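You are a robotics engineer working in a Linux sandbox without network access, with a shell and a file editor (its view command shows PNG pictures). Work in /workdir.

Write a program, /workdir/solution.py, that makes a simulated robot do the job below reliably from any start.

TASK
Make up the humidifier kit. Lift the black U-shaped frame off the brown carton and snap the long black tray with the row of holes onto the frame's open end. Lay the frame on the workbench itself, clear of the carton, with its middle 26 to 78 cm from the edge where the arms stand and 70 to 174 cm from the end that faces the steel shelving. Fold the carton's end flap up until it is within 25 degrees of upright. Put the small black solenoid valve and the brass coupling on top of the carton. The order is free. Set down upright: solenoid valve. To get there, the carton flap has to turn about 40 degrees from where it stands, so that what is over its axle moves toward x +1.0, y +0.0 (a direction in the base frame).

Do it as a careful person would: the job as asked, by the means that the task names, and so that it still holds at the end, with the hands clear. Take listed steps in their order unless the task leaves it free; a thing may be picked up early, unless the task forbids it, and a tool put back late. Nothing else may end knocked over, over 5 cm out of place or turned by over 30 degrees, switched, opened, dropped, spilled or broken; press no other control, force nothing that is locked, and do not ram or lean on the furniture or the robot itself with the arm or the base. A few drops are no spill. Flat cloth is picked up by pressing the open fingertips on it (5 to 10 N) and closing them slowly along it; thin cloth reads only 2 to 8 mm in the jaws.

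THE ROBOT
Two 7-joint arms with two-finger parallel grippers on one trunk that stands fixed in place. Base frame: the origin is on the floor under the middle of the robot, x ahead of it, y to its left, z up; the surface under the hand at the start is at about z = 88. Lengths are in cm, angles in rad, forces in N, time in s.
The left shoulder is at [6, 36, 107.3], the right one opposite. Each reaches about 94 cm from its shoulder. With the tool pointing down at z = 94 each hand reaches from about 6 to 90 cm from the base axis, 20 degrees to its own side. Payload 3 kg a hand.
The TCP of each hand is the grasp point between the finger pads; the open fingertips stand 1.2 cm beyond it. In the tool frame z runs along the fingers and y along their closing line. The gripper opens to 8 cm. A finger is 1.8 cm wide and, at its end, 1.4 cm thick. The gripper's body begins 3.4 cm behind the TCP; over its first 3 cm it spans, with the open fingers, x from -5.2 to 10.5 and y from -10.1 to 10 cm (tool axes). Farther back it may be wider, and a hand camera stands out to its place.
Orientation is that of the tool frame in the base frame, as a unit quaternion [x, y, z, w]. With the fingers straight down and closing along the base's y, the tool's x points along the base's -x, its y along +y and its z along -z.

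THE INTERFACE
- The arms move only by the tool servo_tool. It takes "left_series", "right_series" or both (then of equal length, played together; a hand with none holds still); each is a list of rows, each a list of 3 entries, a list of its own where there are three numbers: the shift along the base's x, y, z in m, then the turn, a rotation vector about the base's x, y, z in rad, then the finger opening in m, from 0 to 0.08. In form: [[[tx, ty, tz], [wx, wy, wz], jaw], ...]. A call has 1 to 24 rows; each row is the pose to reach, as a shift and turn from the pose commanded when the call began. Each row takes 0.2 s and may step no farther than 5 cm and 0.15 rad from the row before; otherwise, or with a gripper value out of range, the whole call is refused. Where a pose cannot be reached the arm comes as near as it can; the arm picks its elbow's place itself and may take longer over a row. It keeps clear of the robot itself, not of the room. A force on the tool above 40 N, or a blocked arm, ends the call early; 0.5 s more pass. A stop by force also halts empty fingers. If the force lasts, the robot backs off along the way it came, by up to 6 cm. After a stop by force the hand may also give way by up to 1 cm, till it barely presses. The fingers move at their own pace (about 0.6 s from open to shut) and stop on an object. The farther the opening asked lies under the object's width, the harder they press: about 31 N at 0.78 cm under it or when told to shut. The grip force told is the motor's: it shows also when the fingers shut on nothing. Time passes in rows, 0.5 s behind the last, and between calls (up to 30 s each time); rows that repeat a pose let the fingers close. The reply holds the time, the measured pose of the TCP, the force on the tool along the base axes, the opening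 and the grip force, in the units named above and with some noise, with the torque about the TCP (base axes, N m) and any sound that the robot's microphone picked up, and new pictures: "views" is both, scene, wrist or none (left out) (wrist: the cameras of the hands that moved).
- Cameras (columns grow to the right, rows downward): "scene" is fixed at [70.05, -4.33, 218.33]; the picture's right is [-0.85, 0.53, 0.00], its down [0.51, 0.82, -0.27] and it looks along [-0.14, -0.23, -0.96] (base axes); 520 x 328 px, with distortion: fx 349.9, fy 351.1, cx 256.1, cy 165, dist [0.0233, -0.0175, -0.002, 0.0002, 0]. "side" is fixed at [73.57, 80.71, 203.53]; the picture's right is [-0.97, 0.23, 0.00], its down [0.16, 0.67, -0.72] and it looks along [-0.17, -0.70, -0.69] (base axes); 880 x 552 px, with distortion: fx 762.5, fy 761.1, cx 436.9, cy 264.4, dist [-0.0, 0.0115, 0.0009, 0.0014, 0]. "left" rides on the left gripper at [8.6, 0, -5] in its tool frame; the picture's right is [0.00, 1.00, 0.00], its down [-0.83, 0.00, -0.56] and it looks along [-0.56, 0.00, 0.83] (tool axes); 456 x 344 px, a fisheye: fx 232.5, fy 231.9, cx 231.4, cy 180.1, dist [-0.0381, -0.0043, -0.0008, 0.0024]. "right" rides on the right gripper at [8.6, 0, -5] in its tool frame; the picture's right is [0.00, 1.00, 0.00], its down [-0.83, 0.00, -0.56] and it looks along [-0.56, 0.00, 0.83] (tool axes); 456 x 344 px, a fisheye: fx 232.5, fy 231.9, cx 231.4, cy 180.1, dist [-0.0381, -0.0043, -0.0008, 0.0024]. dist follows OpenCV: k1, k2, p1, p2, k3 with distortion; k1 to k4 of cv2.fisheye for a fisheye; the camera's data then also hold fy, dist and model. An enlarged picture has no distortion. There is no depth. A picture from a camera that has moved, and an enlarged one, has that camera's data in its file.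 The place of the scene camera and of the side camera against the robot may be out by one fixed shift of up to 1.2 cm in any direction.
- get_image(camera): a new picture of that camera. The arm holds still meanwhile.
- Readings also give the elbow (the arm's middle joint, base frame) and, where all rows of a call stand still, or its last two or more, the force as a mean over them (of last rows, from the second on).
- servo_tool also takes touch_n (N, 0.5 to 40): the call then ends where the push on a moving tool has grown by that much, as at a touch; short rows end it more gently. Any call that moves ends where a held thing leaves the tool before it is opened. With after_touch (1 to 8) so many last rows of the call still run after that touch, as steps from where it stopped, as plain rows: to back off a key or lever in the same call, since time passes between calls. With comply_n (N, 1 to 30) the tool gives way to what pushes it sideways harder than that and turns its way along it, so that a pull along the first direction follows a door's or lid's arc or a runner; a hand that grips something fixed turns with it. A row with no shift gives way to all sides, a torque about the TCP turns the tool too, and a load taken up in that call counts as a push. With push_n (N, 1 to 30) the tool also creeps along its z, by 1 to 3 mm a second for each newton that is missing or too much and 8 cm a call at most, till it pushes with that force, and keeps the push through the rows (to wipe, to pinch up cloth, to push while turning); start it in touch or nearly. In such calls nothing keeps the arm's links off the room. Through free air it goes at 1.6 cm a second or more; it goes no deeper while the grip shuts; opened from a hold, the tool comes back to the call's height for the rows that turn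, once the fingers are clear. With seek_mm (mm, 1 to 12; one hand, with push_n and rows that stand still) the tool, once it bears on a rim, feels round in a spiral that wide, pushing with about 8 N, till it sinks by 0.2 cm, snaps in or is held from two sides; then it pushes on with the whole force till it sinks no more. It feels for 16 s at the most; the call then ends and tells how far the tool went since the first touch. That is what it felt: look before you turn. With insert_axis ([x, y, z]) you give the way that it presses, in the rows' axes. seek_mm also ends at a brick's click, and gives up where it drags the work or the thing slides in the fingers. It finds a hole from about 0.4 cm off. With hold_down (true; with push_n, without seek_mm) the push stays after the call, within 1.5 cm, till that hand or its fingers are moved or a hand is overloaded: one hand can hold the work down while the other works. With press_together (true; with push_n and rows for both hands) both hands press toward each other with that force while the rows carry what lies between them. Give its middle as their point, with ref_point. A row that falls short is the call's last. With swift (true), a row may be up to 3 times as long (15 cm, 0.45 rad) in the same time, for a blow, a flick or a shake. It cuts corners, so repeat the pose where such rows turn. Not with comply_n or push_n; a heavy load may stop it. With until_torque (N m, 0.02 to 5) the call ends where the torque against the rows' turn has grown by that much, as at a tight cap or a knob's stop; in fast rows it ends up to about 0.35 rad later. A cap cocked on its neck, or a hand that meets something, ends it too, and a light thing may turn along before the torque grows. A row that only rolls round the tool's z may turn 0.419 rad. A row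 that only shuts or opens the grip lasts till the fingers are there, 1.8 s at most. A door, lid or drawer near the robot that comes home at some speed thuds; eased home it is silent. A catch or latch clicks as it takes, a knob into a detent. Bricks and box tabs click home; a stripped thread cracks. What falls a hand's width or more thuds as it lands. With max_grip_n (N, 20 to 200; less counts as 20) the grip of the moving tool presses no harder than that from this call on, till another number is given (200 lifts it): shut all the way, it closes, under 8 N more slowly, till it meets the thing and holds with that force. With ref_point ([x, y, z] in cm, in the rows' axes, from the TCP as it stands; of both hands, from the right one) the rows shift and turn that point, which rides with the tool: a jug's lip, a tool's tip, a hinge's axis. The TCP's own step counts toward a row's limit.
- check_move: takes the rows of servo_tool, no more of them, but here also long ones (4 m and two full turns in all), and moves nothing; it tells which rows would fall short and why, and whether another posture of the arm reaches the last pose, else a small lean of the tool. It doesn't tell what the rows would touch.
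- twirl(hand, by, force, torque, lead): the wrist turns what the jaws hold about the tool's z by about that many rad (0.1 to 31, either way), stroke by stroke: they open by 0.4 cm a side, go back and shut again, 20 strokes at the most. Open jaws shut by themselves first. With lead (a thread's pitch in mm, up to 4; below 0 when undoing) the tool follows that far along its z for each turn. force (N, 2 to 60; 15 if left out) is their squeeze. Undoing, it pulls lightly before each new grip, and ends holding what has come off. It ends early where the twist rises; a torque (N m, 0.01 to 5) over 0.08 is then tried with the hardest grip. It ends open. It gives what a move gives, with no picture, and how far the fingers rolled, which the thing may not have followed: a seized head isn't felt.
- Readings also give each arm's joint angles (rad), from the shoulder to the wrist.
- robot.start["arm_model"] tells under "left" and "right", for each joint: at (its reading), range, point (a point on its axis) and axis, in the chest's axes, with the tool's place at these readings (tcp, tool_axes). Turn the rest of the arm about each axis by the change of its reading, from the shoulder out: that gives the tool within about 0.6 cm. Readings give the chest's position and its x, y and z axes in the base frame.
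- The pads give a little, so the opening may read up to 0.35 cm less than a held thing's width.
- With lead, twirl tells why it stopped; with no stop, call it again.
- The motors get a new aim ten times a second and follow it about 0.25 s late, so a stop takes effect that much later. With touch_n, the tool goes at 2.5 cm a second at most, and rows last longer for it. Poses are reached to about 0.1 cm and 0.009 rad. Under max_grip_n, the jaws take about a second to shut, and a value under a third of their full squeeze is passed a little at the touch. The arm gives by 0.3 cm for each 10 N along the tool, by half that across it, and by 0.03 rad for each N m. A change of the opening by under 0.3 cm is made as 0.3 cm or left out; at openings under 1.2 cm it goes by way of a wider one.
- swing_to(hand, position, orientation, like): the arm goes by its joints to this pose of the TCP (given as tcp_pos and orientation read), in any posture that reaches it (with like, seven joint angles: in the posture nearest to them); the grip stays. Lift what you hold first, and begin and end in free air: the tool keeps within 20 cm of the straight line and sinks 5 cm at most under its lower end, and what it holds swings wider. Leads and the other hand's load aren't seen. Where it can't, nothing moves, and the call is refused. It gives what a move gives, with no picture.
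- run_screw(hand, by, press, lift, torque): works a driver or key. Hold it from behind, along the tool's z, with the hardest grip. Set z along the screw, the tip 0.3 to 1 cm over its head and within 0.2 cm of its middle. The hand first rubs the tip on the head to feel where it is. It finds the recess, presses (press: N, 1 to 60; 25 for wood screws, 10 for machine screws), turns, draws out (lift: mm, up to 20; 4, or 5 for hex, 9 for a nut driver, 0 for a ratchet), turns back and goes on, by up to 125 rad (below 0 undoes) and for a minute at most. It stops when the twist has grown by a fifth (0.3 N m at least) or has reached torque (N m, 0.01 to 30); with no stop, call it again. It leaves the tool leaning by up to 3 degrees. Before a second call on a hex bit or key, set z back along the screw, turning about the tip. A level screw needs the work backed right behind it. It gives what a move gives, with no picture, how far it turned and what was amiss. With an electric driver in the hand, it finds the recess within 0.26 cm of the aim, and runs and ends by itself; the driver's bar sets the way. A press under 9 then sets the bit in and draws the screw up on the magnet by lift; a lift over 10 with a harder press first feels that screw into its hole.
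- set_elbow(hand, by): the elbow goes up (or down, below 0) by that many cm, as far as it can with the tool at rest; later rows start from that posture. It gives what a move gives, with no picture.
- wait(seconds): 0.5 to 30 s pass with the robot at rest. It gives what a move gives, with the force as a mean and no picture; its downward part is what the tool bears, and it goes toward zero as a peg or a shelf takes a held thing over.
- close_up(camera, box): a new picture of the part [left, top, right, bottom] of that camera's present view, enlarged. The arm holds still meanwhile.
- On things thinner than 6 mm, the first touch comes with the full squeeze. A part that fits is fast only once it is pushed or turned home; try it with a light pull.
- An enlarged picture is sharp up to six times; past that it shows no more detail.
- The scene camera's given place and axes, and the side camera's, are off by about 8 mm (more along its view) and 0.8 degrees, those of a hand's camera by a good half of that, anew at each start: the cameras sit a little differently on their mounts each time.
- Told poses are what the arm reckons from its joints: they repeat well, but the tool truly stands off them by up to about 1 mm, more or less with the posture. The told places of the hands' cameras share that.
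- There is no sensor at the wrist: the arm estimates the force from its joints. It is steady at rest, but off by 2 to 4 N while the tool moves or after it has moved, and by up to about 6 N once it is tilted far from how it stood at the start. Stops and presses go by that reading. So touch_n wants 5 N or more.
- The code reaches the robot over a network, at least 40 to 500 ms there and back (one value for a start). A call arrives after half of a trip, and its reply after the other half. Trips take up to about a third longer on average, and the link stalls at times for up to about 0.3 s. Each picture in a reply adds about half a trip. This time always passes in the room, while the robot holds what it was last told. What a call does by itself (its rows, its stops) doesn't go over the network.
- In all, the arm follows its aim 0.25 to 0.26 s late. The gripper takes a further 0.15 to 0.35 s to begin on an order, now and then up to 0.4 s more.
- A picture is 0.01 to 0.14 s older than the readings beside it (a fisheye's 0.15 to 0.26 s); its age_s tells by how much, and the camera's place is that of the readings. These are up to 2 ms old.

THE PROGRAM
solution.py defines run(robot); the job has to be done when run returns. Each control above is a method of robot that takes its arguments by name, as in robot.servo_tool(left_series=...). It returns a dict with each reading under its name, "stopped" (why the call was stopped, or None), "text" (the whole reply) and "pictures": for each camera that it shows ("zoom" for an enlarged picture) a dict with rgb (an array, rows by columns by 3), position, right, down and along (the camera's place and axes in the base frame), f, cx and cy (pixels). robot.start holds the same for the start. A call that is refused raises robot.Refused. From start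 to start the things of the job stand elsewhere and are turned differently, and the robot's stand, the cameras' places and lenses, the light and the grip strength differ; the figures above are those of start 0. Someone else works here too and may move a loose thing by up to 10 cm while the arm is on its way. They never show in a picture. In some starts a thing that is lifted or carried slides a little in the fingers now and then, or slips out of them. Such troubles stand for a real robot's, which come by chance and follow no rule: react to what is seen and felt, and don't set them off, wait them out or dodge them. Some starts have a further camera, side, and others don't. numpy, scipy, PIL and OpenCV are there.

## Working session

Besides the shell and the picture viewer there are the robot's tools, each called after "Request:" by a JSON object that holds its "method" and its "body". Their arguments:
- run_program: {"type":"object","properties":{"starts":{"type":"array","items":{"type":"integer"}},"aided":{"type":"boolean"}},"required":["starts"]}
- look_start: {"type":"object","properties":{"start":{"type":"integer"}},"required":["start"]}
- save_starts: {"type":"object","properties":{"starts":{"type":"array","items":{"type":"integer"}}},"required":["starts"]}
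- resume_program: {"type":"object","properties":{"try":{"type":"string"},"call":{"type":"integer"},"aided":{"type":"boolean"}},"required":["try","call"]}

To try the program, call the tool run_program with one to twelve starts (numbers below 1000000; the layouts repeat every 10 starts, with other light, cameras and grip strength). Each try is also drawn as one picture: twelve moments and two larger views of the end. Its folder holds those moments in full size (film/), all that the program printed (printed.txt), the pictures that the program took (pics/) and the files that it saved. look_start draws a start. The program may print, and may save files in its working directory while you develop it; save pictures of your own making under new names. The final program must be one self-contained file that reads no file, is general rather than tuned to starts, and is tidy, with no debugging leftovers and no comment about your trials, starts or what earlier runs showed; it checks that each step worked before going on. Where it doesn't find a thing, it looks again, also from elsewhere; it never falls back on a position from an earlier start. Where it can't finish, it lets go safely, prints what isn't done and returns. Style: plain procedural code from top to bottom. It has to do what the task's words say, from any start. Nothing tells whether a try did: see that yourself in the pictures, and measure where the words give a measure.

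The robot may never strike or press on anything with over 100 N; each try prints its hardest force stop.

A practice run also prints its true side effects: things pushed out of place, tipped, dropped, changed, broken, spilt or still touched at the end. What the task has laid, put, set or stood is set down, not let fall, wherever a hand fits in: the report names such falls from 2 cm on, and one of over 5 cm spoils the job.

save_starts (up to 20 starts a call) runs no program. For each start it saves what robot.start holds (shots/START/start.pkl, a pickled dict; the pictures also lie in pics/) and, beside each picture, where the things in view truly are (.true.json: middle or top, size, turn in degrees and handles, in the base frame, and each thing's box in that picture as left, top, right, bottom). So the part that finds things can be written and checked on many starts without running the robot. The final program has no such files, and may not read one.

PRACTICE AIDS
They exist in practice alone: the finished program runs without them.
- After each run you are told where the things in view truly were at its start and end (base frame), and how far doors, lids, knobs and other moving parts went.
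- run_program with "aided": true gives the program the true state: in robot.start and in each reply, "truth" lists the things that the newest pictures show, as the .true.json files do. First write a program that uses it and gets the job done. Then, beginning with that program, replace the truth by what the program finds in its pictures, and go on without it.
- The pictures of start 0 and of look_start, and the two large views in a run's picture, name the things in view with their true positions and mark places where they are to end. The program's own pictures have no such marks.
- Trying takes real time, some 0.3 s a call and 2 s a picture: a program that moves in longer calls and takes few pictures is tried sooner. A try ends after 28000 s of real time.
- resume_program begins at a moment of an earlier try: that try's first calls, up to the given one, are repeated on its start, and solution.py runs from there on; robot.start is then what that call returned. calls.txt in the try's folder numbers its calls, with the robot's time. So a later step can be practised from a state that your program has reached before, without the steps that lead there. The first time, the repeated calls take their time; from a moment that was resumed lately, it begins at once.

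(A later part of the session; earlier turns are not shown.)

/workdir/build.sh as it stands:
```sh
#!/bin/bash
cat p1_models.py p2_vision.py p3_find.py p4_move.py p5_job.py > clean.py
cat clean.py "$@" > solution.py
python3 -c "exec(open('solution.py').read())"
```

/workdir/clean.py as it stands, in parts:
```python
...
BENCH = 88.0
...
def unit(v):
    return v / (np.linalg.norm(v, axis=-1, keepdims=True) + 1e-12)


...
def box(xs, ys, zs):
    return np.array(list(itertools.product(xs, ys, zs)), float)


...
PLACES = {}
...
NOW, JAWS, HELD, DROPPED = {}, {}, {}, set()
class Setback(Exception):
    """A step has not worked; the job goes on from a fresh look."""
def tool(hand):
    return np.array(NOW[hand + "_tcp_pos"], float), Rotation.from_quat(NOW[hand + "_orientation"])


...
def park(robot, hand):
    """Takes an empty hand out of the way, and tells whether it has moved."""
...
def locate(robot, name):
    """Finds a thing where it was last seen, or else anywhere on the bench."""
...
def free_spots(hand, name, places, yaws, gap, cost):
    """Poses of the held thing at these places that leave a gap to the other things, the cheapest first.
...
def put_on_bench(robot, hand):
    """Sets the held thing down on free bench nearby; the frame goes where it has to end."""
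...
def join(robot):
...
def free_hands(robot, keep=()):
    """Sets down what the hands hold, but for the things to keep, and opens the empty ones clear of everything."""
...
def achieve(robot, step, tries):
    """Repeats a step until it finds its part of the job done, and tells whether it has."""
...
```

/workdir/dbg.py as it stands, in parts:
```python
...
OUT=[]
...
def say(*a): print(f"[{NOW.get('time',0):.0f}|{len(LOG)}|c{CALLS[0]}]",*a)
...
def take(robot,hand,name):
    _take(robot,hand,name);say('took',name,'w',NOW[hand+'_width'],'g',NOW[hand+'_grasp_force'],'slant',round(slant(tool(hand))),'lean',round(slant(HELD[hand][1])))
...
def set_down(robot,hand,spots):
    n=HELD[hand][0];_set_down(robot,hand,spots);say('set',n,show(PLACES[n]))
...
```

```bash
cd /workdir && for d in runs/075_start* runs/058_start*; do echo "== $d"; grep -E "took coupling|STOP|rec coupling 13|set coupling" $d/log.txt 2>/dev/null | cut -c1-190; done | head -120
```

```text
== runs/075_start35
[181|17|c94] rec coupling 13 True 0.9 [41.27, -72.72, 89.3] [0.0, -0.0, 67.7] err[0.07, -0.02, -0.1] y-113.0 t0 0s
[197|18|c104] took coupling w 5.2 g 34.1 slant 0 lean 0
[210|18|c109] STOP right stopped in row 18 (right hand): the held thing left the tool; the commanded [39.94, -44.28, 92.72]
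[233|21|c124] rec coupling 13 True [0.92, 0.5, 0.53, 0.92] [39.47, -46.56, 89.3] [0.0, 0.0, 109.2] err[0.07, 0.04, -0.1] y-71.0 t0 2s
[251|22|c134] took coupling w 5.2 g 34.5 slant 0 lean 0
[282|22|c145] set coupling [39.99, 2.92, 94.3] [0.0, 0.0, 150.0]
[299|25|c157] rec coupling 13 True 0.89 [40.03, 3.07, 94.3] [0.0, -0.0, 150.3] err[-0.07, 0.07, -0.1] y-30.0 t0 0s
== runs/075_start44
[170|17|c96] rec coupling 13 True 0.88 [32.82, -55.88, 89.3] [-0.0, 0.0, 143.9] err[0.02, 0.02, -0.1] y145.0 t0 0s
[188|18|c106] took coupling w 5.21 g 34.4 slant 0 lean 0
[219|18|c117] set coupling [45.05, -7.08, 94.3] [0.0, 0.0, -60.0]
[234|21|c129] rec coupling 13 True 0.91 [45.27, -6.99, 94.3] [-0.0, -0.0, -59.9] err[-0.03, 0.01, -0.1] y-60.0 t0 0s
== runs/075_start55
[179|17|c94] rec coupling 13 True 0.9 [41.22, -72.68, 89.3] [0.0, -0.0, 66.3] err[0.02, 0.02, -0.1] y-113.0 t0 0s
[195|18|c104] took coupling w 5.18 g 35.0 slant 0 lean 0
[208|18|c109] STOP right stopped in row 20 (right hand): the held thing left the tool; the commanded [40.19, -42.37, 92.8]
[230|21|c124] rec coupling 13 True [0.91, 0.47, 0.56, 0.9] [38.39, -44.22, 89.3] [0.0, -0.0, 94.5] err[-0.01, -0.02, -0.0] y-86.0 t61 2s
[248|22|c134] took coupling w 5.18 g 35.3 slant 0 lean 0
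[278|22|c145] set coupling [40.15, 3.16, 94.3] [0.0, 0.0, 150.0]
[294|25|c157] rec coupling 13 True 0.86 [40.42, 3.29, 94.3] [0.0, -0.0, 148.3] err[0.02, -0.01, -0.0] y-31.0 t60 0s
== runs/075_start57
[171|17|c94] rec coupling 13 True 0.9 [38.67, -70.0, 89.3] [-0.0, 0.0, 133.6] err[-0.03, 0.0, -0.1] y134.0 t0 0s
[187|18|c104] STOP right stopped in row 5 (right hand): the held thing left the tool; the commanded  [38.67, -70.01, 92.77]
[212|21|c120] rec coupling 13 True 0.89 [38.52, -70.1, 89.3] [-0.0, 0.0, 134.5] err[-0.08, -0.0, -0.1] y135.0 t0 0s
[228|22|c130] took coupling w 5.2 g 37.4 slant 0 lean 0
[232|22|c134] STOP right stopped in row 6 (right hand): the held thing left the tool; the commanded  [38.65, -67.48, 92.77]
[252|25|c149] rec coupling 13 True [0.89, 0.46, 0.45, 0.91] [37.74, -69.7, 89.3] [-0.0, 0.0, 136.4] err[-0.06, -0.1, -0.1] y137.0 t0 2s
[271|26|c159] took coupling w 5.2 g 36.6 slant 1 lean 0
[277|26|c163] STOP right stopped in row 16 (right hand): the held thing left the tool; the commanded [38.19, -60.81, 93.42]
[293|29|c176] rec coupling 13 True 0.9 [37.71, -61.3, 89.3] [0.0, 0.0, 152.1] err[-0.09, -0.0, -0.1] y152.0 t0 0s
[310|30|c186] took coupling w 5.2 g 36.9 slant 0 lean 0
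[344|30|c198] set coupling [40.27, -1.99, 94.3] [0.0, 0.0, -60.0]
[359|33|c210] rec coupling 13 True 0.9 [40.25, -1.98, 94.3] [0.0, 0.0, -59.5] err[-0.05, 0.02, -0.1] y-60.0 t0 0s
== runs/075_start79
[155|17|c94] rec coupling 13 True 0.92 [57.99, -64.5, 89.3] [-0.0, 0.0, 8.5] err[-0.01, -0.0, -0.1] y-171.0 t0 0s
[170|18|c104] took coupling w 5.19 g 31.5 slant 0 lean 0
[208|18|c117] set coupling [39.89, -2.15, 94.3] [0.0, 0.0, 120.0]
[221|21|c129] rec coupling 13 True 0.9 [40.12, -2.14, 94.3] [0.0, 0.0, 121.0] err[0.02, -0.04, -0.1] y-60.0 t0 0s
== runs/075_start81
[157|17|c96] rec coupling 13 True 0.9 [68.53, -58.76, 89.3] [0.0, -0.0, 18.3] err[-0.07, 0.04, -0.1] y-162.0 t0 0s
[178|21|c115] rec coupling 13 True [0.9, 0.6, 0.52, 0.91] [72.03, -53.07, 89.3] [0.0, 0.0, 14.3] err[0.03, 0.13, -0.1] y-165.0 t0 2s
[194|22|c125] took coupling w 5.2 g 46.1 slant 0 lean 0
[231|22|c137] set coupling [39.84, -7.02, 94.3] [0.0, 0.0, 120.0]
[245|25|c149] rec coupling 13 True 0.9 [39.82, -7.05, 94.3] [0.0, -0.0, 119.8] err[-0.08, -0.05, -0.1] y-59.0 t0 0s
== runs/075_start89
[164|17|c94] rec coupling 13 True 0.88 [58.03, -64.6, 89.3] [-0.0, -0.0, 8.6] err[0.03, -0.1, -0.1] y-171.0 t0 0s
[180|18|c104] took coupling w 5.21 g 35.5 slant 0 lean 0
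[184|18|c106] STOP right stopped in row 15 (right hand): the held thing left the tool; the commanded [49.98, -64.46, 92.83]
[199|21|c119] rec coupling 13 True [0.92, 0.53, 0.5, 0.94] [51.17, -63.02, 89.3] [0.0, -0.0, 13.9] err[0.07, -0.02, 0.0] y-166.0 t61 2s
[216|22|c129] took coupling w 5.21 g 36.6 slant 0 lean 0
[252|22|c140] set coupling [40.04, -1.95, 94.3] [0.0, 0.0, 150.0]
[267|25|c152] rec coupling 13 True 0.89 [40.24, -1.85, 94.3] [0.0, 0.0, 149.8] err[0.14, -0.05, -0.0] y-30.0 t60 0s
== runs/075_start92
[157|17|c95] rec coupling 13 True 0.88 [35.96, -64.93, 89.3] [0.0, 0.0, 146.4] err[-0.04, -0.03, -0.1] y-34.0 t0 0s
[172|18|c105] took coupling w 5.2 g 40.3 slant 0 lean 0
[178|18|c109] STOP right stopped in row 19 (right hand): the held thing left the tool; the commanded [36.82, -52.75, 92.79]
[195|21|c124] rec coupling 13 True [0.92, 0.92, 0.46, 0.91] [37.68, -54.96, 89.3] [-0.0, -0.0, -6.0] err[-0.02, -0.06, -0.1] y-5.0 t0 2s
[212|22|c134] took coupling w 5.2 g 39.7 slant 0 lean 0
[220|22|c139] STOP right stopped in row 4 (right hand): the held thing left the tool; the commanded  [38.3, -42.24, 97.65]
[234|25|c152] rec coupling 13 True [0.84, 0.83, 0.47, 0.88] [35.75, -37.59, 89.3] [-0.0, 0.0, 151.2] err[-0.05, 0.01, 0.0] y-29.0 t61 2s
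[252|26|c162] took coupling w 5.22 g 39.8 slant 30 lean 30
[274|26|c170] set coupling [40.05, -6.86, 94.3] [0.0, 0.0, -60.0]
[287|29|c182] rec coupling 13 True 0.87 [40.1, -6.85, 94.3] [-0.0, 0.0, -60.9] err[0.1, -0.05, -0.0] y119.0 t61 0s
== runs/075_start95
[172|17|c94] rec coupling 13 True 0.92 [41.21, -72.67, 89.3] [-0.0, -0.0, 66.9] err[0.01, 0.03, -0.1] y-113.0 t0 0s
[189|18|c104] took coupling w 5.18 g 44.3 slant 0 lean 0
[227|18|c116] set coupling [39.79, 3.07, 94.3] [0.0, 0.0, 150.0]
[243|21|c128] rec coupling 13 True 0.87 [39.82, 3.06, 94.3] [0.0, 0.0, 149.3] err[0.02, -0.04, -0.1] y-30.0 t0 0s
== runs/058_start35
[182|17|c94] rec coupling 13 True 0.9 [41.25, -72.75, 89.3] [0.0, -0.0, 66.9] err[0.05, -0.05, -0.1] y-113.0 t0 0s
[199|18|c104] took coupling w 5.2 g 34.1 slant 0 lean 0
[222|18|c113] set coupling [39.96, 2.95, 94.3] [0.0, 0.0, 150.0]
[240|21|c125] rec coupling 13 True 0.9 [40.06, 3.09, 94.3] [0.0, -0.0, 150.8] err[-0.04, -0.01, -0.1] y-30.0 t0 0s
== runs/058_start40
[180|17|c100] rec coupling 13 True 0.9 [67.01, -82.85, 89.3] [-0.0, -0.0, 116.7] err[0.01, -0.05, -0.1] y117.0 t0 0s
[197|18|c110] took coupling w 5.19 g 36.4 slant 0 lean 0
[222|18|c119] set coupling [45.18, -6.74, 94.3] [0.0, 0.0, 120.0]
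[238|21|c131] rec coupling 13 True 0.9 [45.4, -6.76, 94.3] [0.0, -0.0, 119.6] err[-0.0, -0.06, -0.1] y120.0 t0 0s
== runs/058_start44
[173|17|c96] rec coupling 13 True 0.91 [32.85, -55.88, 89.3] [-0.0, 0.0, 143.9] err[0.05, 0.02, -0.1] y145.0 t0 0s
[199|21|c114] rec coupling 13 True [0.92, 0.58, 0.55, 0.93] [41.33, -58.9, 89.3] [-0.0, 0.0, 142.4] err[0.03, -0.0, -0.1] y143.0 t0 2s
[218|22|c124] took coupling w 5.21 g 33.9 slant 0 lean 0
[238|22|c133] set coupling [45.06, -7.03, 94.3] [0.0, 0.0, 120.0]
[254|25|c145] rec coupling 13 True 0.9 [45.19, -7.07, 94.3] [-0.0, 0.0, 120.0] err[-0.01, 0.03, -0.1] y120.0 t0 0s
== runs/058_start55
[180|17|c94] rec coupling 13 True 0.91 [41.23, -72.66, 89.3] [-0.0, -0.0, 67.1] err[0.03, 0.04, -0.1] y-113.0 t0 0s
[196|18|c104] took coupling w 5.18 g 34.7 slant 0 lean 0
[201|18|c108] STOP right stopped in row 12 (right hand): the held thing left the tool; the commanded [40.14, -55.1, 92.77]
[224|21|c123] rec coupling 13 True [0.89, 0.57, 0.54, 0.89] [38.63, -61.11, 89.3] [-0.0, -0.0, 102.6] err[0.03, -0.11, -0.1] y-77.0 t0 2s
[242|22|c133] took coupling w 5.18 g 35.0 slant 0 lean 0
[265|22|c142] set coupling [40.16, 3.2, 94.3] [0.0, 0.0, 150.0]
[281|25|c154] rec coupling 13 True 0.9 [40.36, 3.33, 94.3] [0.0, 0.0, 148.6] err[0.06, 0.03, -0.1] y-30.0 t0 0s
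== runs/058_start57
[172|17|c94] rec coupling 13 True 0.89 [38.64, -69.99, 89.3] [0.0, 0.0, 133.8] err[-0.06, 0.01, -0.1] y134.0 t0 0s
[190|18|c104] took coupling w 5.2 g 37.0 slant 0 lean 0
[194|18|c108] STOP right stopped in row 9 (right hand): the held thing left the tool; the commanded  [38.87, -58.72, 92.84]
[216|21|c122] rec coupling 13 True [0.9, 0.47, 0.46, 0.91] [37.41, -63.82, 89.3] [0.0, 0.0, 126.0] err[-0.09, -0.12, -0.1] y126.0 t0 2s
[234|22|c132] took coupling w 5.2 g 36.9 slant 0 lean 0
[256|22|c141] set coupling [40.26, -1.96, 94.3] [0.0, 0.0, 120.0]
[271|25|c153] rec coupling 13 True 0.88 [40.45, -1.89, 94.3] [-0.0, 0.0, 120.5] err[-0.05, 0.01, -0.1] y120.0 t0 0s
```

```bash
cd /workdir && cat runs/*/printed.txt runs/*/log.txt 2>/dev/null | grep -i "setback" | sed 's/^[sS]etback: //' | sort | uniq -c | sort -rn | head -30; grep -il "frame slipped\|kit slipped\|tray slipped" runs/*/printed.txt runs/*/log.txt | tr '\n' ' '
```

```text
     71 the left hand has no free way.
     68 the coupling slipped out of the hand.
     67 the valve slipped out of the hand.
     39 the right hand has no free way.
     39 the kit is not to be seen.
     27 the right arm was stopped.
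     26 the valve is not to be seen.
     23 the valve is no longer where it was.
     17 the coupling is no longer where it was.
     14 the tray did not snap on.
      3 the frame is no longer where it was.
      3 Setback('the valve is not to be seen')
      3 <run_path>.Setback: the right arm was stopped
      3     raise Setback(f"the {hand} arm was stopped")
      1 [920|63|c355] === dropped Setback('the valve slipped out of the hand')
      1 [823|53|c300] === dropped Setback('the valve slipped out of the hand')
      1 [726|43|c245] === dropped Setback('the valve slipped out of the hand')
      1 [630|33|c190] === dropped Setback('the valve slipped out of the hand')
      1 [531|23|c133] === dropped Setback('the valve slipped out of the hand')
      1 [432|13|c78] === dropped Setback('the valve slipped out of the hand')
      1 [1116|83|c467] === dropped Setback('the valve slipped out of the hand')
      1 [1019|73|c412] === dropped Setback('the valve slipped out of the hand')
      1 Setback('the valve slipped out of the hand') -> True ([53.4, 3.6, 95.9], 0) 69
      1 Setback('the valve slipped out of the hand') -> True ([53.4, 3.6, 95.9], 0) 68
      1 Setback('the valve slipped out of the hand') -> True ([53.4, 3.5, 95.9], 0) 72
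      1 Setback('the valve slipped out of the hand') -> True ([53.4, 3.5, 95.9], 0) 71
      1 Setback('the valve slipped out of the hand') -> True ([53.4, 3.5, 95.9], 0) 67
      1 Setback('the valve slipped out of the hand') -> True ([53.4, 3.4, 95.9], 0) 70
      1 Setback('the valve slipped out of the hand') -> True ([53.4, 3.4, 95.9], 0) 69
      1 Setback('the valve slipped out of the hand') -> True ([53.3, 3.5, 95.9], 0) 68
```

```bash
cd /workdir && cat p3_find.py
```

```text
# ---------------------------------------------------------------- recognising the things

PLACES = {}
FLAT = np.array([1.5, 1.5, 0.01, 0.02, 0.02, 6.0])
LOOSE = np.array([1.5, 1.5, 1.0, 6.0, 6.0, 6.0])
SURE = 0.5


def on_carton(points, margin=0.0):
    local = at(inverse(PLACES["carton"]), points)
    return np.all(np.abs(local[..., :2]) < CARTON_SIZE[:2] / 2 - margin, axis=-1)


def level(points):
    """The height of the surface under the points."""
    return BENCH + (CARTON_SIZE[2] * on_carton(points) if "carton" in PLACES else 0)


def body(name, pose):
    return at(pose, SHAPES[name]["corners"])


def upright(name, place, yaw):
    return chain((np.asarray(place, float), turn("z", yaw)), resting(SHAPES[name], SHAPES[name]["rests"][0]))


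def settled(name, pose):
    """The thing upright on the surface under this pose."""
    return upright(name, (*pose[0][:2], BENCH if name == "carton" else level(pose[0])), heading(pose))


def besides(*names):
    return {name: pose for name, pose in PLACES.items() if name not in names}


def judged(pictures, name, guess, slack):
    """The fitted pose, led by how well the two pictures that bear it out best do so."""
    pose = fit(pictures, SHAPES[name], guess, besides(name), slack)
    views = [agreement(picture, SHAPES[name], pose, besides(name)) for picture in pictures]
    return np.mean(sorted(share * min(1, seen / 0.6) for share, seen in views)[-2:]), pose


def polished(pictures, name, guess, slack, pivot=None):
    """The best of the fits that begin at the guess and at poses around it, turned about the pivot."""
    best = judged(pictures, name, guess, slack)
    for step in np.vstack([np.diag(slack), -np.diag(slack)])[np.tile(slack > 0.4, 2)]:
        (place, rotation), twist = best[1], Rotation.from_rotvec(step[3:], degrees=True)
        middle = place if pivot is None else pivot
        moved = middle + twist.apply(place - middle) + step[:3], twist * rotation
        trial = judged(pictures, name, moved, slack)
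        if trial[0] > best[0] + 0.01:
            best = trial
    return best


def search(pictures, name, radius):
    """The best fits, unlike each other, of a thing that rests within this radius of the pictures' aims."""
    found, leaders = [], []
    for picture, height in itertools.product(pictures, (BENCH, BENCH + CARTON_SIZE[2])):
        for guess in guesses(picture, name, height, picture["aim"], radius):
            if name in ("frame", "kit") or height == (BENCH if name == "carton" else level(guess[0])):
                found.append(judged(pictures, name, guess, FLAT))
    for _, pose in sorted(found, key=itemgetter(0), reverse=True):
        if all(np.abs(body(name, pose) - body(name, leader)).max() > 1 for leader in leaders):
            leaders.append(pose)
    flips = (0, 180) if name in ("frame", "kit") else (0,)
    return [polished(pictures, name, (place, turn("z", flip) * rotation), FLAT)
            for place, rotation in leaders[:3] for flip in flips]


def recognise(pictures, name, radius):
    """Notes a thing's place if the pictures show it, where it was or elsewhere, and tells whether they do."""
    if not pictures:
        return False
    share, pose = judged(pictures, name, settled(name, PLACES[name]), FLAT) if name in PLACES else (0, None)
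    if share < 0.72 or tilt(pose) > 10:
        share, pose = max([(share, pose)] + search(pictures, name, radius), key=itemgetter(0))
        if share > 0 and name != "carton":
            leaning = polished(pictures, name, pose, LOOSE)
            if leaning[0] > share + 0.1:
                share, pose = leaning
    if share > SURE:
        PLACES[name] = pose
    return share > SURE


def tray_seated(pictures, frame):
    return any(agreement(picture, SHAPES["tray"], chain(frame, TRAY_SEAT), {"frame": frame})[0] > 0.35 for picture in pictures)


def frame_is_bare(pictures):
    """Whether the frame lies without the tray where the kit was looked for; if so, it is noted in the kit's stead."""
    kit = PLACES.pop("kit")
    if recognise(pictures, "frame", 13) and not tray_seated(pictures, PLACES["frame"]):
        return True
    PLACES["kit"] = PLACES.pop("frame", kit)
    return False


def straight_edge(pictures, xs, ys, axis):
    """Where the clearest straight edge at the bench's height crosses this axis."""
    steps = []
    for picture in pictures:
        colours = np.log(cv2.GaussianBlur(picture["rgb"].astype(np.float32), (0, 0), 0.8) + 10)
        colours[np.isnan(picture["maps"][..., 0])] = np.nan
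        strip = np.moveaxis(sample(colours, pixels(picture, lens(picture), plane_grid(xs, ys, BENCH))), axis, 0)
        steps.append(np.nan_to_num(np.abs(strip[4:] - strip[:-4]).max(2)))
    return (xs, ys)[axis][2 + np.percentile(np.max(steps, axis=0), 25, axis=1).argmax()]


def flap_angle(picture):
    """The flap's angle from upright, read off its upper fold: the outermost edge with brown card on its inner side."""
    angles = np.arange(-5, 70, 0.5)
    folds = FLAP_AXLE + turn("y", -angles).apply(FLAP_HEIGHT * UP)
    lines = folds[:, None] + box((0,), range(-9, 10), (0,))
    inner, outer = (at(PLACES["carton"], (lines + (s, 0, 0)).reshape(-1, 3)).reshape(lines.shape) for s in (0.15, -0.15))
    brown = [sample(picture["maps"], pixels(picture, lens(picture), side))[..., 2] for side in (inner, outer)]
    drop = np.nan_to_num(brown[0] - brown[1]).mean(1)
    peaks = (drop[1:-1] >= drop[:-2]) & (drop[1:-1] > drop[2:]) & (drop[1:-1] > 0.2)
    return angles[1:-1][peaks].max() if peaks.any() else np.inf
```

```bash
cd /workdir && grep -ic "slipped out" runs/*/printed.txt runs/*/log.txt 2>/dev/null | grep -v ":0" | sed 's/runs\/[0-9]*_start//; s/\/.*:/ /' | awk '{a[$1]+=$2} END{for(k in a) printf "%s:%d ",k,a[k]}'; echo; grep -h "left the tool" runs/075_start55/calls.txt | head -3 | cut -c1-600; sed -n 108,110p runs/075_start55/calls.txt | cut -c1-400
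```

```text
13:4 31:2 35:16 37:10 40:11 42:10 43:4 44:7 52:22 54:8 55:11 57:11 58:2 61:8 63:2 68:2 79:4 81:6 82:1 83:1 89:2 90:1 92:4 95:3 
108 202.9 s servo_tool
109 207.5 s servo_tool
110 209.7 s servo_tool
```

```bash
cd /workdir && cat > e41.py <<'EOF'

def tell(*a): __import__('sys').stdout.write(' '.join(map(str,a))+'\n')
GENTLE=[False]
_set_jaw=set_jaw
def set_jaw(robot,hand,opening):
    _set_jaw(robot,hand,5.0 if opening==0 and GENTLE[0] else opening)
    if opening==0 and GENTLE[0]: send(robot,hand,[tool(hand)]*2)
_send2=send
def send(robot,hand,poses,**o):
    r=_send2(robot,hand,poses,**o)
    if hand in HELD and HELD[hand][0]=='coupling' and NOW[hand+'_grasp_force']<5:
        say('LOST',NOW[hand+'_tcp_pos'],NOW[hand+'_width'],NOW[hand+'_grasp_force']);del HELD[hand];DROPPED.add('coupling');raise Setback('lost')
    return r
def _run(robot):
    NOW.update(robot.start);JAWS.update(left=8,right=8)
    achieve(robot,get_bearings,3)
    def away(robot):
        locate(robot,'frame');take(robot,'left','frame');park(robot,'right');put_on_bench(robot,'left');return True
    achieve(robot,away,3)
    GENTLE[0]=True
    achieve(robot,put_coupling,8)
    lines=''.join(OUT).split('\n')
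    tell(' '.join(('slip' if 'left the tool' in l or 'LOST' in l else 't'+l.split(' t')[-1].split()[0] if 'rec coupling 13 True' in l else '') for l in lines).split())
    OUT[:]=[l.replace('Setback','setback') for l in OUT]
EOF
./build.sh dbg.py e41.py
```

```text
(no output)
```

Request:
{"method": "run_program", "body": {"starts": [35,37,40,42,52,55,57,89,92], "aided": true}}

```text
start 35: the program ran to its end; ended at 238 s after 126 calls; force stops 0; side effects: none; picture: runs/077_start35/film.png
truly, at the start (base frame, cm): new pad frame middle [48.0, 5.2, 95.8], turned 180.0 degrees; grey workbench top [77.0, -25.0, 88.0], turned -90.0 degrees; carton flap middle [26.1, 8.0, 89.7], turned to 45.0 degrees (shut 0.0, open 170.0); brass coupling middle [41.2, -72.7, 89.4], turned -113.0 degrees; water panel carton middle [45.1, 8.0, 90.5], turned 0.0 degrees; solenoid valve middle [51.7, -34.1, 90.9], turned 6.0 degrees; clean distribution tray middle [50.0, -25.0, 90.5], turned 0.0 degrees; tuck tongue middle [25.1, 8.0, 91.9], turned to -0.0 degrees (shut 0.0, open 95.0)
truly, at the end (base frame, cm): new pad frame middle [80.3, 6.1, 90.8], turned -180.0 degrees; grey workbench top [77.0, -25.0, 88.0], turned -90.0 degrees; carton flap middle [26.1, 8.0, 89.7], turned to 44.8 degrees (shut 0.0, open 170.0); brass coupling middle [40.1, 3.0, 94.4], turned -30.0 degrees; water panel carton middle [45.1, 8.0, 90.5], turned 0.0 degrees; solenoid valve middle [51.7, -34.1, 90.9], turned 6.0 degrees; tuck tongue middle [25.1, 8.0, 91.9], turned to -0.0 degrees (shut 0.0, open 95.0); clean distribution tray middle [50.0, -25.0, 90.5], turned 0.0 degrees; ink pad middle [60.4, 58.5, 88.6], turned -90.0 degrees
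truly, parts that move: carton flap turns from 0 (shut) to 170 (open) degrees: 45 at the start, 44.8 to 45 on the way, 44.8 at the end; tuck tongue turns from 0 (shut) to 95 (open) degrees: -0 at the start, -0 to -0 on the way, -0 at the end; power switch turns from 0 (shut) to 70 (open) degrees: 0 at the start, 0 to 0 on the way, 0 at the end; ink pad lid turns from 0 (shut) to 180 (open) degrees: 180 at the start, 180 to 180 on the way, 180 at the end; parcel scale tare button slides from 0 (shut) to 2 (open) mm: -0 at the start, -0 to -0 on the way, -0 at the end; spray bottle trigger turns from 0 (shut) to 20 (open) degrees: -0 at the start, -0 to -0 on the way, -0 at the end; humidity dial turns from 0 (shut) to 270 (open) degrees: 0 at the start, 0 to 0 on the way, 0 at the end; blower switch turns from 0 (shut) to 70 (open) degrees: 0 at the start, 0 to 0 on the way, 0 at the end
['t0', 't0']

start 37: the program ran to its end; ended at 210 s after 126 calls; force stops 0; side effects: none; picture: runs/077_start37/film.png
truly, at the start (base frame, cm): new pad frame middle [48.0, 0.2, 95.8], turned 180.0 degrees; grey workbench top [77.0, -30.0, 88.0], turned -90.0 degrees; carton flap middle [26.1, 3.0, 89.7], turned to 45.0 degrees (shut 0.0, open 170.0); brass coupling middle [38.7, -70.0, 89.4], turned 134.0 degrees; water panel carton middle [45.1, 3.0, 90.5], turned 0.0 degrees; solenoid valve middle [52.9, -51.2, 90.9], turned -148.0 degrees; clean distribution tray middle [50.0, -30.0, 90.5], turned 0.0 degrees; tuck tongue middle [25.1, 3.0, 91.9], turned to -0.0 degrees (shut 0.0, open 95.0)
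truly, at the end (base frame, cm): new pad frame middle [79.8, 1.2, 90.8], turned 180.0 degrees; grey workbench top [77.0, -30.0, 88.0], turned -90.0 degrees; carton flap middle [26.1, 3.0, 89.7], turned to 44.9 degrees (shut 0.0, open 170.0); brass coupling middle [40.1, -1.7, 94.4], turned 150.0 degrees; water panel carton middle [45.1, 3.0, 90.5], turned 0.0 degrees; solenoid valve middle [52.9, -51.2, 90.9], turned -148.0 degrees; tuck tongue middle [25.1, 3.0, 91.9], turned to -0.0 degrees (shut 0.0, open 95.0); clean distribution tray middle [50.0, -30.0, 90.5], turned 0.0 degrees; ink pad middle [60.4, 53.5, 88.6], turned -90.0 degrees; rubber stamp middle [64.0, 65.0, 91.9], turned -86.0 degrees; ink pad lid middle [67.8, 53.5, 88.2], turned to 180.0 degrees (shut 0.0, open 180.0)
truly, parts that move: carton flap turns from 0 (shut) to 170 (open) degrees: 45 at the start, 44.9 to 45 on the way, 44.9 at the end; tuck tongue turns from 0 (shut) to 95 (open) degrees: -0 at the start, -0 to -0 on the way, -0 at the end; ink pad lid turns from 0 (shut) to 180 (open) degrees: 180 at the start, 180 to 180 on the way, 180 at the end; spray bottle trigger turns from 0 (shut) to 20 (open) degrees: -0 at the start, -0 to -0 on the way, -0 at the end; power switch turns from 0 (shut) to 70 (open) degrees: 0 at the start, 0 to 0 on the way, 0 at the end; humidity dial turns from 0 (shut) to 270 (open) degrees: 0 at the start, 0 to 0 on the way, 0 at the end; blower switch turns from 0 (shut) to 70 (open) degrees: 0 at the start, 0 to 0 on the way, 0 at the end; water valve lever turns from 0 (shut) to 90 (open) degrees: 0 at the start, 0 to 0 on the way, 0 at the end
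['t0', 't0']

start 40: the program ran to its end; ended at 234 s after 132 calls; force stops 0; side effects: none; picture: runs/077_start40/film.png
truly, at the start (base frame, cm): new pad frame middle [53.0, -4.8, 95.8], turned 180.0 degrees; grey workbench top [82.0, -35.0, 88.0], turned -90.0 degrees; carton flap middle [31.1, -2.0, 89.7], turned to 45.0 degrees (shut 0.0, open 170.0); brass coupling middle [67.0, -82.8, 89.4], turned 117.0 degrees; water panel carton middle [50.1, -2.0, 90.5], turned 0.0 degrees; solenoid valve middle [78.6, -31.0, 90.9], turned 80.0 degrees; clean distribution tray middle [55.0, -35.0, 90.5], turned 0.0 degrees; tuck tongue middle [30.1, -2.0, 91.9], turned to -0.0 degrees (shut 0.0, open 95.0)
truly, at the end (base frame, cm): new pad frame middle [84.3, 4.3, 90.8], turned 180.0 degrees; grey workbench top [82.0, -35.0, 88.0], turned -90.0 degrees; carton flap middle [31.1, -2.0, 89.7], turned to 45.0 degrees (shut 0.0, open 170.0); brass coupling middle [45.2, -6.7, 94.4], turned 120.0 degrees; water panel carton middle [50.1, -2.0, 90.5], turned 0.0 degrees; solenoid valve middle [78.6, -31.0, 90.9], turned 80.0 degrees; tuck tongue middle [30.1, -2.0, 91.9], turned to -0.0 degrees (shut 0.0, open 95.0); clean distribution tray middle [55.0, -35.0, 90.5], turned 0.0 degrees; ink pad middle [65.4, 48.5, 88.6], turned -90.0 degrees; cleaning cloth middle [45.5, 70.4, 88.3], its own corners [[31.1, 83.5, 88.3], [32.5, 56.7, 88.6], [59.7, 57.8, 88.1], [59.0, 84.4, 88.3]], 96% lying open
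truly, parts that move: carton flap turns from 0 (shut) to 170 (open) degrees: 45 at the start, 45 to 45 on the way, 45 at the end; tuck tongue turns from 0 (shut) to 95 (open) degrees: -0 at the start, -0 to -0 on the way, -0 at the end; ink pad lid turns from 0 (shut) to 180 (open) degrees: 180 at the start, 180 to 180 on the way, 180 at the end; parcel scale tare button slides from 0 (shut) to 2 (open) mm: -0 at the start, -0 to -0 on the way, -0 at the end; spray bottle trigger turns from 0 (shut) to 20 (open) degrees: -0 at the start, -0 to -0 on the way, -0 at the end; power switch turns from 0 (shut) to 70 (open) degrees: 0 at the start, 0 to 0 on the way, 0 at the end; humidity dial turns from 0 (shut) to 270 (open) degrees: 0 at the start, 0 to 0 on the way, 0 at the end; water valve lever turns from 0 (shut) to 90 (open) degrees: 0 at the start, 0 to 0 on the way, 0 at the end
['t0', 't0']

start 42: the program ran to its end; ended at 207 s after 127 calls; force stops 0; side effects: none; picture: runs/077_start42/film.png
truly, at the start (base frame, cm): new pad frame middle [48.0, -4.8, 95.8], turned 180.0 degrees; grey workbench top [77.0, -35.0, 88.0], turned -90.0 degrees; carton flap middle [26.1, -2.0, 89.7], turned to 45.0 degrees (shut 0.0, open 170.0); brass coupling middle [36.0, -64.9, 89.4], turned -34.0 degrees; water panel carton middle [45.1, -2.0, 90.5], turned 0.0 degrees; solenoid valve middle [54.9, -47.7, 90.9], turned -19.0 degrees; clean distribution tray middle [50.0, -35.0, 90.5], turned 0.0 degrees; tuck tongue middle [25.1, -2.0, 91.9], turned to -0.0 degrees (shut 0.0, open 95.0)
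truly, at the end (base frame, cm): new pad frame middle [79.7, -4.0, 90.8], turned 180.0 degrees; grey workbench top [77.0, -35.0, 88.0], turned -90.0 degrees; carton flap middle [26.1, -2.0, 89.7], turned to 44.7 degrees (shut 0.0, open 170.0); brass coupling middle [40.1, -6.8, 94.4], turned 120.0 degrees; water panel carton middle [45.1, -2.0, 90.5], turned 0.0 degrees; solenoid valve middle [54.9, -47.7, 90.9], turned -19.0 degrees; tuck tongue middle [25.1, -2.0, 91.9], turned to -0.0 degrees (shut 0.0, open 95.0); clean distribution tray middle [50.0, -35.0, 90.5], turned 0.0 degrees; ink pad middle [60.4, 48.5, 88.6], turned -90.0 degrees; rubber stamp middle [64.0, 60.0, 91.9], turned -86.0 degrees; cleaning cloth middle [40.5, 70.4, 88.3], its own corners [[26.1, 83.5, 88.3], [27.5, 56.7, 88.6], [54.7, 57.8, 88.1], [54.0, 84.4, 88.3]], 96% lying open; ink pad lid middle [67.8, 48.5, 88.2], turned to 180.0 degrees (shut 0.0, open 180.0)
truly, parts that move: carton flap turns from 0 (shut) to 170 (open) degrees: 45 at the start, 44.7 to 45 on the way, 44.7 at the end; tuck tongue turns from 0 (shut) to 95 (open) degrees: -0 at the start, -0 to -0 on the way, -0 at the end; ink pad lid turns from 0 (shut) to 180 (open) degrees: 180 at the start, 180 to 180 on the way, 180 at the end; parcel scale tare button slides from 0 (shut) to 2 (open) mm: -0 at the start, -0 to -0 on the way, -0 at the end; spray bottle trigger turns from 0 (shut) to 20 (open) degrees: -0 at the start, -0 to -0 on the way, -0 at the end; power switch turns from 0 (shut) to 70 (open) degrees: 0 at the start, 0 to 0 on the way, 0 at the end; humidity dial turns from 0 (shut) to 270 (open) degrees: 0 at the start, 0 to 0 on the way, 0 at the end; water valve lever turns from 0 (shut) to 90 (open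) degrees: 0 at the start, 0 to 0 on the way, 0 at the end
['t0', 't0']

start 52: the program ran to its end; ended at 211 s after 127 calls; force stops 0; side effects: none; picture: runs/077_start52/film.png
truly, at the start (base frame, cm): new pad frame middle [48.0, -4.8, 95.8], turned 180.0 degrees; grey workbench top [77.0, -35.0, 88.0], turned -90.0 degrees; carton flap middle [26.1, -2.0, 89.7], turned to 45.0 degrees (shut 0.0, open 170.0); brass coupling middle [36.0, -64.9, 89.4], turned -34.0 degrees; water panel carton middle [45.1, -2.0, 90.5], turned 0.0 degrees; solenoid valve middle [54.9, -47.7, 90.9], turned -19.0 degrees; clean distribution tray middle [50.0, -35.0, 90.5], turned 0.0 degrees
truly, at the end (base frame, cm): new pad frame middle [80.2, -4.0, 90.8], turned 180.0 degrees; grey workbench top [77.0, -35.0, 88.0], turned -90.0 degrees; carton flap middle [26.1, -2.0, 89.7], turned to 44.7 degrees (shut 0.0, open 170.0); brass coupling middle [40.3, -6.8, 94.4], turned 120.0 degrees; water panel carton middle [45.1, -2.0, 90.5], turned 0.0 degrees; solenoid valve middle [54.9, -47.7, 90.9], turned -19.0 degrees; tuck tongue middle [25.1, -2.0, 91.9], turned to -0.0 degrees (shut 0.0, open 95.0); clean distribution tray middle [50.0, -35.0, 90.5], turned 0.0 degrees; ink pad middle [60.4, 48.5, 88.6], turned -90.0 degrees; rubber stamp middle [64.0, 60.0, 91.9], turned -86.0 degrees; cleaning cloth middle [40.5, 70.4, 88.3], its own corners [[26.1, 83.5, 88.3], [27.5, 56.7, 88.6], [54.7, 57.8, 88.1], [54.0, 84.4, 88.3]], 96% lying open; ink pad lid middle [67.8, 48.5, 88.2], turned to 180.0 degrees (shut 0.0, open 180.0)
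truly, parts that move: carton flap turns from 0 (shut) to 170 (open) degrees: 45 at the start, 44.7 to 45 on the way, 44.7 at the end; ink pad lid turns from 0 (shut) to 180 (open) degrees: 180 at the start, 180 to 180 on the way, 180 at the end; tuck tongue turns from 0 (shut) to 95 (open) degrees: -0 at the start, -0 to -0 on the way, -0 at the end; parcel scale tare button slides from 0 (shut) to 2 (open) mm: -0 at the start, -0 to -0 on the way, -0 at the end; spray bottle trigger turns from 0 (shut) to 20 (open) degrees: -0 at the start, -0 to -0 on the way, -0 at the end; power switch turns from 0 (shut) to 70 (open) degrees: 0 at the start, 0 to 0 on the way, 0 at the end; water valve lever turns from 0 (shut) to 90 (open) degrees: 0 at the start, 0 to 0 on the way, 0 at the end
['t0', 't0']

start 55: the program ran to its end; ended at 346 s after 200 calls; force stops 0; side effects: none; picture: runs/077_start55/film.png
truly, at the start (base frame, cm): new pad frame middle [48.0, 5.2, 95.8], turned 180.0 degrees; grey workbench top [77.0, -25.0, 88.0], turned -90.0 degrees; carton flap middle [26.1, 8.0, 89.7], turned to 45.0 degrees (shut 0.0, open 170.0); brass coupling middle [41.2, -72.7, 89.4], turned -113.0 degrees; water panel carton middle [45.1, 8.0, 90.5], turned 0.0 degrees; solenoid valve middle [51.7, -34.1, 90.9], turned 6.0 degrees; clean distribution tray middle [50.0, -25.0, 90.5], turned 0.0 degrees; tuck tongue middle [25.1, 8.0, 91.9], turned to -0.0 degrees (shut 0.0, open 95.0)
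truly, at the end (base frame, cm): new pad frame middle [79.0, 6.9, 90.8], turned 180.0 degrees; grey workbench top [77.0, -25.0, 88.0], turned -90.0 degrees; carton flap middle [26.1, 8.0, 89.7], turned to 44.8 degrees (shut 0.0, open 170.0); brass coupling middle [40.3, 3.2, 94.4], turned -30.0 degrees; water panel carton middle [45.1, 8.0, 90.5], turned 0.0 degrees; solenoid valve middle [51.7, -34.1, 90.9], turned 6.0 degrees; tuck tongue middle [25.1, 8.0, 91.9], turned to -0.0 degrees (shut 0.0, open 95.0); clean distribution tray middle [50.0, -25.0, 90.5], turned 0.0 degrees; ink pad middle [60.4, 58.5, 88.6], turned -90.0 degrees
truly, parts that move: carton flap turns from 0 (shut) to 170 (open) degrees: 45 at the start, 44.8 to 45 on the way, 44.8 at the end; tuck tongue turns from 0 (shut) to 95 (open) degrees: -0 at the start, -0 to -0 on the way, -0 at the end; power switch turns from 0 (shut) to 70 (open) degrees: 0 at the start, 0 to 0 on the way, 0 at the end; ink pad lid turns from 0 (shut) to 180 (open) degrees: 180 at the start, 180 to 180 on the way, 180 at the end; parcel scale tare button slides from 0 (shut) to 2 (open) mm: -0 at the start, -0 to -0 on the way, -0 at the end; spray bottle trigger turns from 0 (shut) to 20 (open) degrees: -0 at the start, -0 to -0 on the way, -0 at the end; humidity dial turns from 0 (shut) to 270 (open) degrees: 0 at the start, 0 to 0 on the way, 0 at the end; blower switch turns from 0 (shut) to 70 (open) degrees: 0 at the start, 0 to 0 on the way, 0 at the end
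['t0', 't0', 'slip', 't0', 'slip', 't0', 't0']

start 57: the program ran to its end; ended at 224 s after 126 calls; force stops 0; side effects: none; picture: runs/077_start57/film.png
truly, at the start (base frame, cm): new pad frame middle [48.0, 0.2, 95.8], turned 180.0 degrees; grey workbench top [77.0, -30.0, 88.0], turned -90.0 degrees; carton flap middle [26.1, 3.0, 89.7], turned to 45.0 degrees (shut 0.0, open 170.0); brass coupling middle [38.7, -70.0, 89.4], turned 134.0 degrees; water panel carton middle [45.1, 3.0, 90.5], turned 0.0 degrees; solenoid valve middle [52.9, -51.2, 90.9], turned -148.0 degrees; clean distribution tray middle [50.0, -30.0, 90.5], turned 0.0 degrees
truly, at the end (base frame, cm): new pad frame middle [79.1, 1.7, 90.8], turned -180.0 degrees; grey workbench top [77.0, -30.0, 88.0], turned -90.0 degrees; carton flap middle [26.1, 3.0, 89.7], turned to 44.9 degrees (shut 0.0, open 170.0); brass coupling middle [40.5, -1.8, 94.4], turned 120.0 degrees; water panel carton middle [45.1, 3.0, 90.5], turned 0.0 degrees; solenoid valve middle [52.9, -51.2, 90.9], turned -148.0 degrees; tuck tongue middle [25.1, 3.0, 91.9], turned to -0.0 degrees (shut 0.0, open 95.0); clean distribution tray middle [50.0, -30.0, 90.5], turned 0.0 degrees; ink pad middle [60.4, 53.5, 88.6], turned -90.0 degrees; rubber stamp middle [64.0, 65.0, 91.9], turned -86.0 degrees; ink pad lid middle [67.8, 53.5, 88.2], turned to 180.0 degrees (shut 0.0, open 180.0)
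truly, parts that move: carton flap turns from 0 (shut) to 170 (open) degrees: 45 at the start, 44.9 to 45 on the way, 44.9 at the end; ink pad lid turns from 0 (shut) to 180 (open) degrees: 180 at the start, 180 to 180 on the way, 180 at the end; tuck tongue turns from 0 (shut) to 95 (open) degrees: -0 at the start, -0 to -0 on the way, -0 at the end; parcel scale tare button slides from 0 (shut) to 2 (open) mm: -0 at the start, -0 to -0 on the way, -0 at the end; spray bottle trigger turns from 0 (shut) to 20 (open) degrees: -0 at the start, -0 to -0 on the way, -0 at the end; power switch turns from 0 (shut) to 70 (open) degrees: 0 at the start, 0 to 0 on the way, 0 at the end; humidity dial turns from 0 (shut) to 270 (open) degrees: 0 at the start, 0 to 0 on the way, 0 at the end; blower switch turns from 0 (shut) to 70 (open) degrees: 0 at the start, 0 to 0 on the way, 0 at the end
['t0', 't0']

start 89: the program ran to its end; ended at 217 s after 126 calls; force stops 0; side effects: none; picture: runs/077_start89/film.png
truly, at the start (base frame, cm): new pad frame middle [48.0, 0.2, 95.8], turned 180.0 degrees; grey workbench top [77.0, -30.0, 88.0], turned -90.0 degrees; carton flap middle [26.1, 3.0, 89.7], turned to 45.0 degrees (shut 0.0, open 170.0); brass coupling middle [58.0, -64.5, 89.4], turned -171.0 degrees; water panel carton middle [45.1, 3.0, 90.5], turned 0.0 degrees; solenoid valve middle [71.7, -25.5, 90.9], turned 33.0 degrees; clean distribution tray middle [50.0, -30.0, 90.5], turned 0.0 degrees; tuck tongue middle [25.1, 3.0, 91.9], turned to -0.0 degrees (shut 0.0, open 95.0)
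truly, at the end (base frame, cm): new pad frame middle [79.6, 1.2, 90.8], turned 180.0 degrees; grey workbench top [77.0, -30.0, 88.0], turned -90.0 degrees; carton flap middle [26.1, 3.0, 89.7], turned to 45.0 degrees (shut 0.0, open 170.0); brass coupling middle [40.1, -1.8, 94.4], turned -30.0 degrees; water panel carton middle [45.1, 3.0, 90.5], turned 0.0 degrees; solenoid valve middle [71.7, -25.5, 90.9], turned 33.0 degrees; tuck tongue middle [25.1, 3.0, 91.9], turned to -0.0 degrees (shut 0.0, open 95.0); clean distribution tray middle [50.0, -30.0, 90.5], turned 0.0 degrees; ink pad middle [60.4, 53.5, 88.6], turned -90.0 degrees; rubber stamp middle [64.0, 65.0, 91.9], turned -86.0 degrees; ink pad lid middle [67.8, 53.5, 88.2], turned to 180.0 degrees (shut 0.0, open 180.0)
truly, parts that move: carton flap turns from 0 (shut) to 170 (open) degrees: 45 at the start, 45 to 45 on the way, 45 at the end; tuck tongue turns from 0 (shut) to 95 (open) degrees: -0 at the start, -0 to -0 on the way, -0 at the end; ink pad lid turns from 0 (shut) to 180 (open) degrees: 180 at the start, 180 to 180 on the way, 180 at the end; parcel scale tare button slides from 0 (shut) to 2 (open) mm: -0 at the start, -0 to -0 on the way, -0 at the end; spray bottle trigger turns from 0 (shut) to 20 (open) degrees: -0 at the start, -0 to -0 on the way, -0 at the end; power switch turns from 0 (shut) to 70 (open) degrees: 0 at the start, 0 to 0 on the way, 0 at the end; humidity dial turns from 0 (shut) to 270 (open) degrees: 0 at the start, 0 to 0 on the way, 0 at the end; blower switch turns from 0 (shut) to 70 (open) degrees: 0 at the start, 0 to 0 on the way, 0 at the end
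['t0', 't0']

start 92: the program ran to its end; ended at 204 s after 127 calls; force stops 0; side effects: none; picture: runs/077_start92/film.png
truly, at the start (base frame, cm): new pad frame middle [48.0, -4.8, 95.8], turned 180.0 degrees; grey workbench top [77.0, -35.0, 88.0], turned -90.0 degrees; carton flap middle [26.1, -2.0, 89.7], turned to 45.0 degrees (shut 0.0, open 170.0); brass coupling middle [36.0, -64.9, 89.4], turned -34.0 degrees; water panel carton middle [45.1, -2.0, 90.5], turned 0.0 degrees; solenoid valve middle [54.9, -47.7, 90.9], turned -19.0 degrees; clean distribution tray middle [50.0, -35.0, 90.5], turned 0.0 degrees; tuck tongue middle [25.1, -2.0, 91.9], turned to -0.0 degrees (shut 0.0, open 95.0)
truly, at the end (base frame, cm): new pad frame middle [79.9, -4.0, 90.8], turned 179.0 degrees; grey workbench top [77.0, -35.0, 88.0], turned -90.0 degrees; carton flap middle [26.1, -2.0, 89.7], turned to 44.9 degrees (shut 0.0, open 170.0); brass coupling middle [40.2, -6.8, 94.4], turned 120.0 degrees; water panel carton middle [45.1, -2.0, 90.5], turned 0.0 degrees; solenoid valve middle [54.9, -47.7, 90.9], turned -19.0 degrees; tuck tongue middle [25.1, -2.0, 91.9], turned to -0.0 degrees (shut 0.0, open 95.0); clean distribution tray middle [50.0, -35.0, 90.5], turned 0.0 degrees; ink pad middle [60.4, 48.5, 88.6], turned -90.0 degrees; rubber stamp middle [64.0, 60.0, 91.9], turned -86.0 degrees; cleaning cloth middle [40.6, 70.4, 88.3], its own corners [[26.2, 83.5, 88.3], [27.5, 56.7, 88.6], [54.7, 57.8, 88.1], [54.0, 84.4, 88.3]], 96% lying open; ink pad lid middle [67.8, 48.5, 88.2], turned to 180.0 degrees (shut 0.0, open 180.0)
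truly, parts that move: carton flap turns from 0 (shut) to 170 (open) degrees: 45 at the start, 44.9 to 45 on the way, 44.9 at the end; tuck tongue turns from 0 (shut) to 95 (open) degrees: -0 at the start, -0 to -0 on the way, -0 at the end; ink pad lid turns from 0 (shut) to 180 (open) degrees: 180 at the start, 180 to 180 on the way, 180 at the end; parcel scale tare button slides from 0 (shut) to 2 (open) mm: -0 at the start, -0 to -0 on the way, -0 at the end; spray bottle trigger turns from 0 (shut) to 20 (open) degrees: -0 at the start, -0 to -0 on the way, -0 at the end; power switch turns from 0 (shut) to 70 (open) degrees: 0 at the start, 0 to 0 on the way, 0 at the end; humidity dial turns from 0 (shut) to 270 (open) degrees: 0 at the start, 0 to 0 on the way, 0 at the end; water valve lever turns from 0 (shut) to 90 (open) degrees: 0 at the start, 0 to 0 on the way, 0 at the end
['t0', 't0']
```

```bash
cd /workdir && grep -E "took coupling|STOP|LOST|rec coupling 13|set coupling" runs/077_start55/log.txt | cut -c1-190; grep -h "took coupling" runs/077_*/log.txt
```

```text
[177|17|c94] rec coupling 13 True 0.88 [41.24, -72.69, 89.3] [0.0, -0.0, 66.9] err[0.04, 0.01, -0.1] y-113.0 t0 0s
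[202|21|c112] rec coupling 13 True [0.89, 0.54, 0.29, 0.89] [35.31, -77.26, 89.3] [-0.0, -0.0, 64.1] err[-0.09, -0.06, -0.1] y-116.0 t0 2s
[221|22|c123] took coupling w 5.18 g 17.5 slant 0 lean 0
[227|22|c127] STOP right stopped in row 12 (right hand): the held thing left the tool; the commanded [36.61, -56.43, 92.78]
[249|25|c142] rec coupling 13 True [0.88, 0.51, 0.52, 0.88] [36.14, -62.26, 89.3] [0.0, 0.0, 82.9] err[0.04, -0.06, -0.1] y-98.0 t0 2s
[269|26|c153] STOP right stopped in row 5 (right hand): the held thing left the tool; the commanded  [36.04, -62.11, 92.76]
[291|29|c168] rec coupling 13 True 0.92 [36.05, -62.17, 89.3] [-0.0, -0.0, 82.2] err[0.05, -0.07, -0.1] y-98.0 t0 0s
[308|30|c179] took coupling w 5.18 g 17.3 slant 0 lean 0
[329|30|c188] set coupling [40.2, 3.17, 94.3] [0.0, 0.0, 150.0]
[346|33|c200] rec coupling 13 True 0.86 [40.41, 3.2, 94.3] [-0.0, -0.0, 148.7] err[0.11, 0.0, -0.1] y-30.0 t0 0s
[198|18|c105] took coupling w 5.2 g 20.3 slant 0 lean 0
[175|18|c105] took coupling w 5.19 g 18.9 slant 0 lean 0
[195|18|c111] took coupling w 5.19 g 18.7 slant 0 lean 0
[174|18|c106] took coupling w 5.21 g 18.7 slant 0 lean 0
[178|18|c106] took coupling w 5.21 g 20.0 slant 0 lean 0
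[221|22|c123] took coupling w 5.18 g 17.5 slant 0 lean 0
[308|30|c179] took coupling w 5.18 g 17.3 slant 0 lean 0
[187|18|c105] took coupling w 5.2 g 17.9 slant 0 lean 0
[180|18|c105] took coupling w 5.21 g 18.0 slant 0 lean 0
[172|18|c106] took coupling w 5.2 g 20.3 slant 0 lean 0
```

```bash
cd /workdir && python3 - <<'EOF'
s=open('e41.py').read()
s=s[:s.index('def _run(robot):')]+'''
def _run(robot):
    NOW.update(robot.start);JAWS.update(left=8,right=8)
    achieve(robot,get_bearings,3)
    GENTLE[0]=True
    ends=np.array([(40,-66,BENCH),(72,-64,BENCH)]);sure=False;res=[]
    for k in range(16):
        try:
            free_hands(robot)
            if not sure: locate(robot,'coupling')
            sure=False;t0=TRUTH['brass coupling']['tilt'];a=PLACES['coupling'][0]
            wanted=max(ends,key=lambda e:np.linalg.norm(e-a))
            take(robot,'right','coupling')
            places=wanted+box((-4,0,4),(-4,0,4),(0,))
            set_down(robot,'right',free_spots('right','coupling',places,range(0,360,30),7,lambda s:np.linalg.norm(s[0]-wanted)))
            sure=True;res.append('.')
        except Setback as e:
            say('setback',e)
            if 'slipped' in str(e) or 'lost' in str(e):
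                b=tool('right')[0];locate(robot,'coupling');sure=True;c=np.array(TRUTH['brass coupling']['centre'])
                d=(b-a)[:2];off=np.linalg.norm((c-b)[:2]) if np.linalg.norm(d)<1 else abs(np.cross(unit(d),(c-b)[:2]))
                res.append(f"[t{t0}>{TRUTH['brass coupling']['tilt']} d{np.linalg.norm(d):.0f} z{b[2]-89.55:.1f} off{off:.1f}]")
            else: res.append('x')
    tell(''.join(res))
'''
open('e42.py','w').write(s)
EOF
./build.sh dbg.py e42.py
```

```text
(no output)
```

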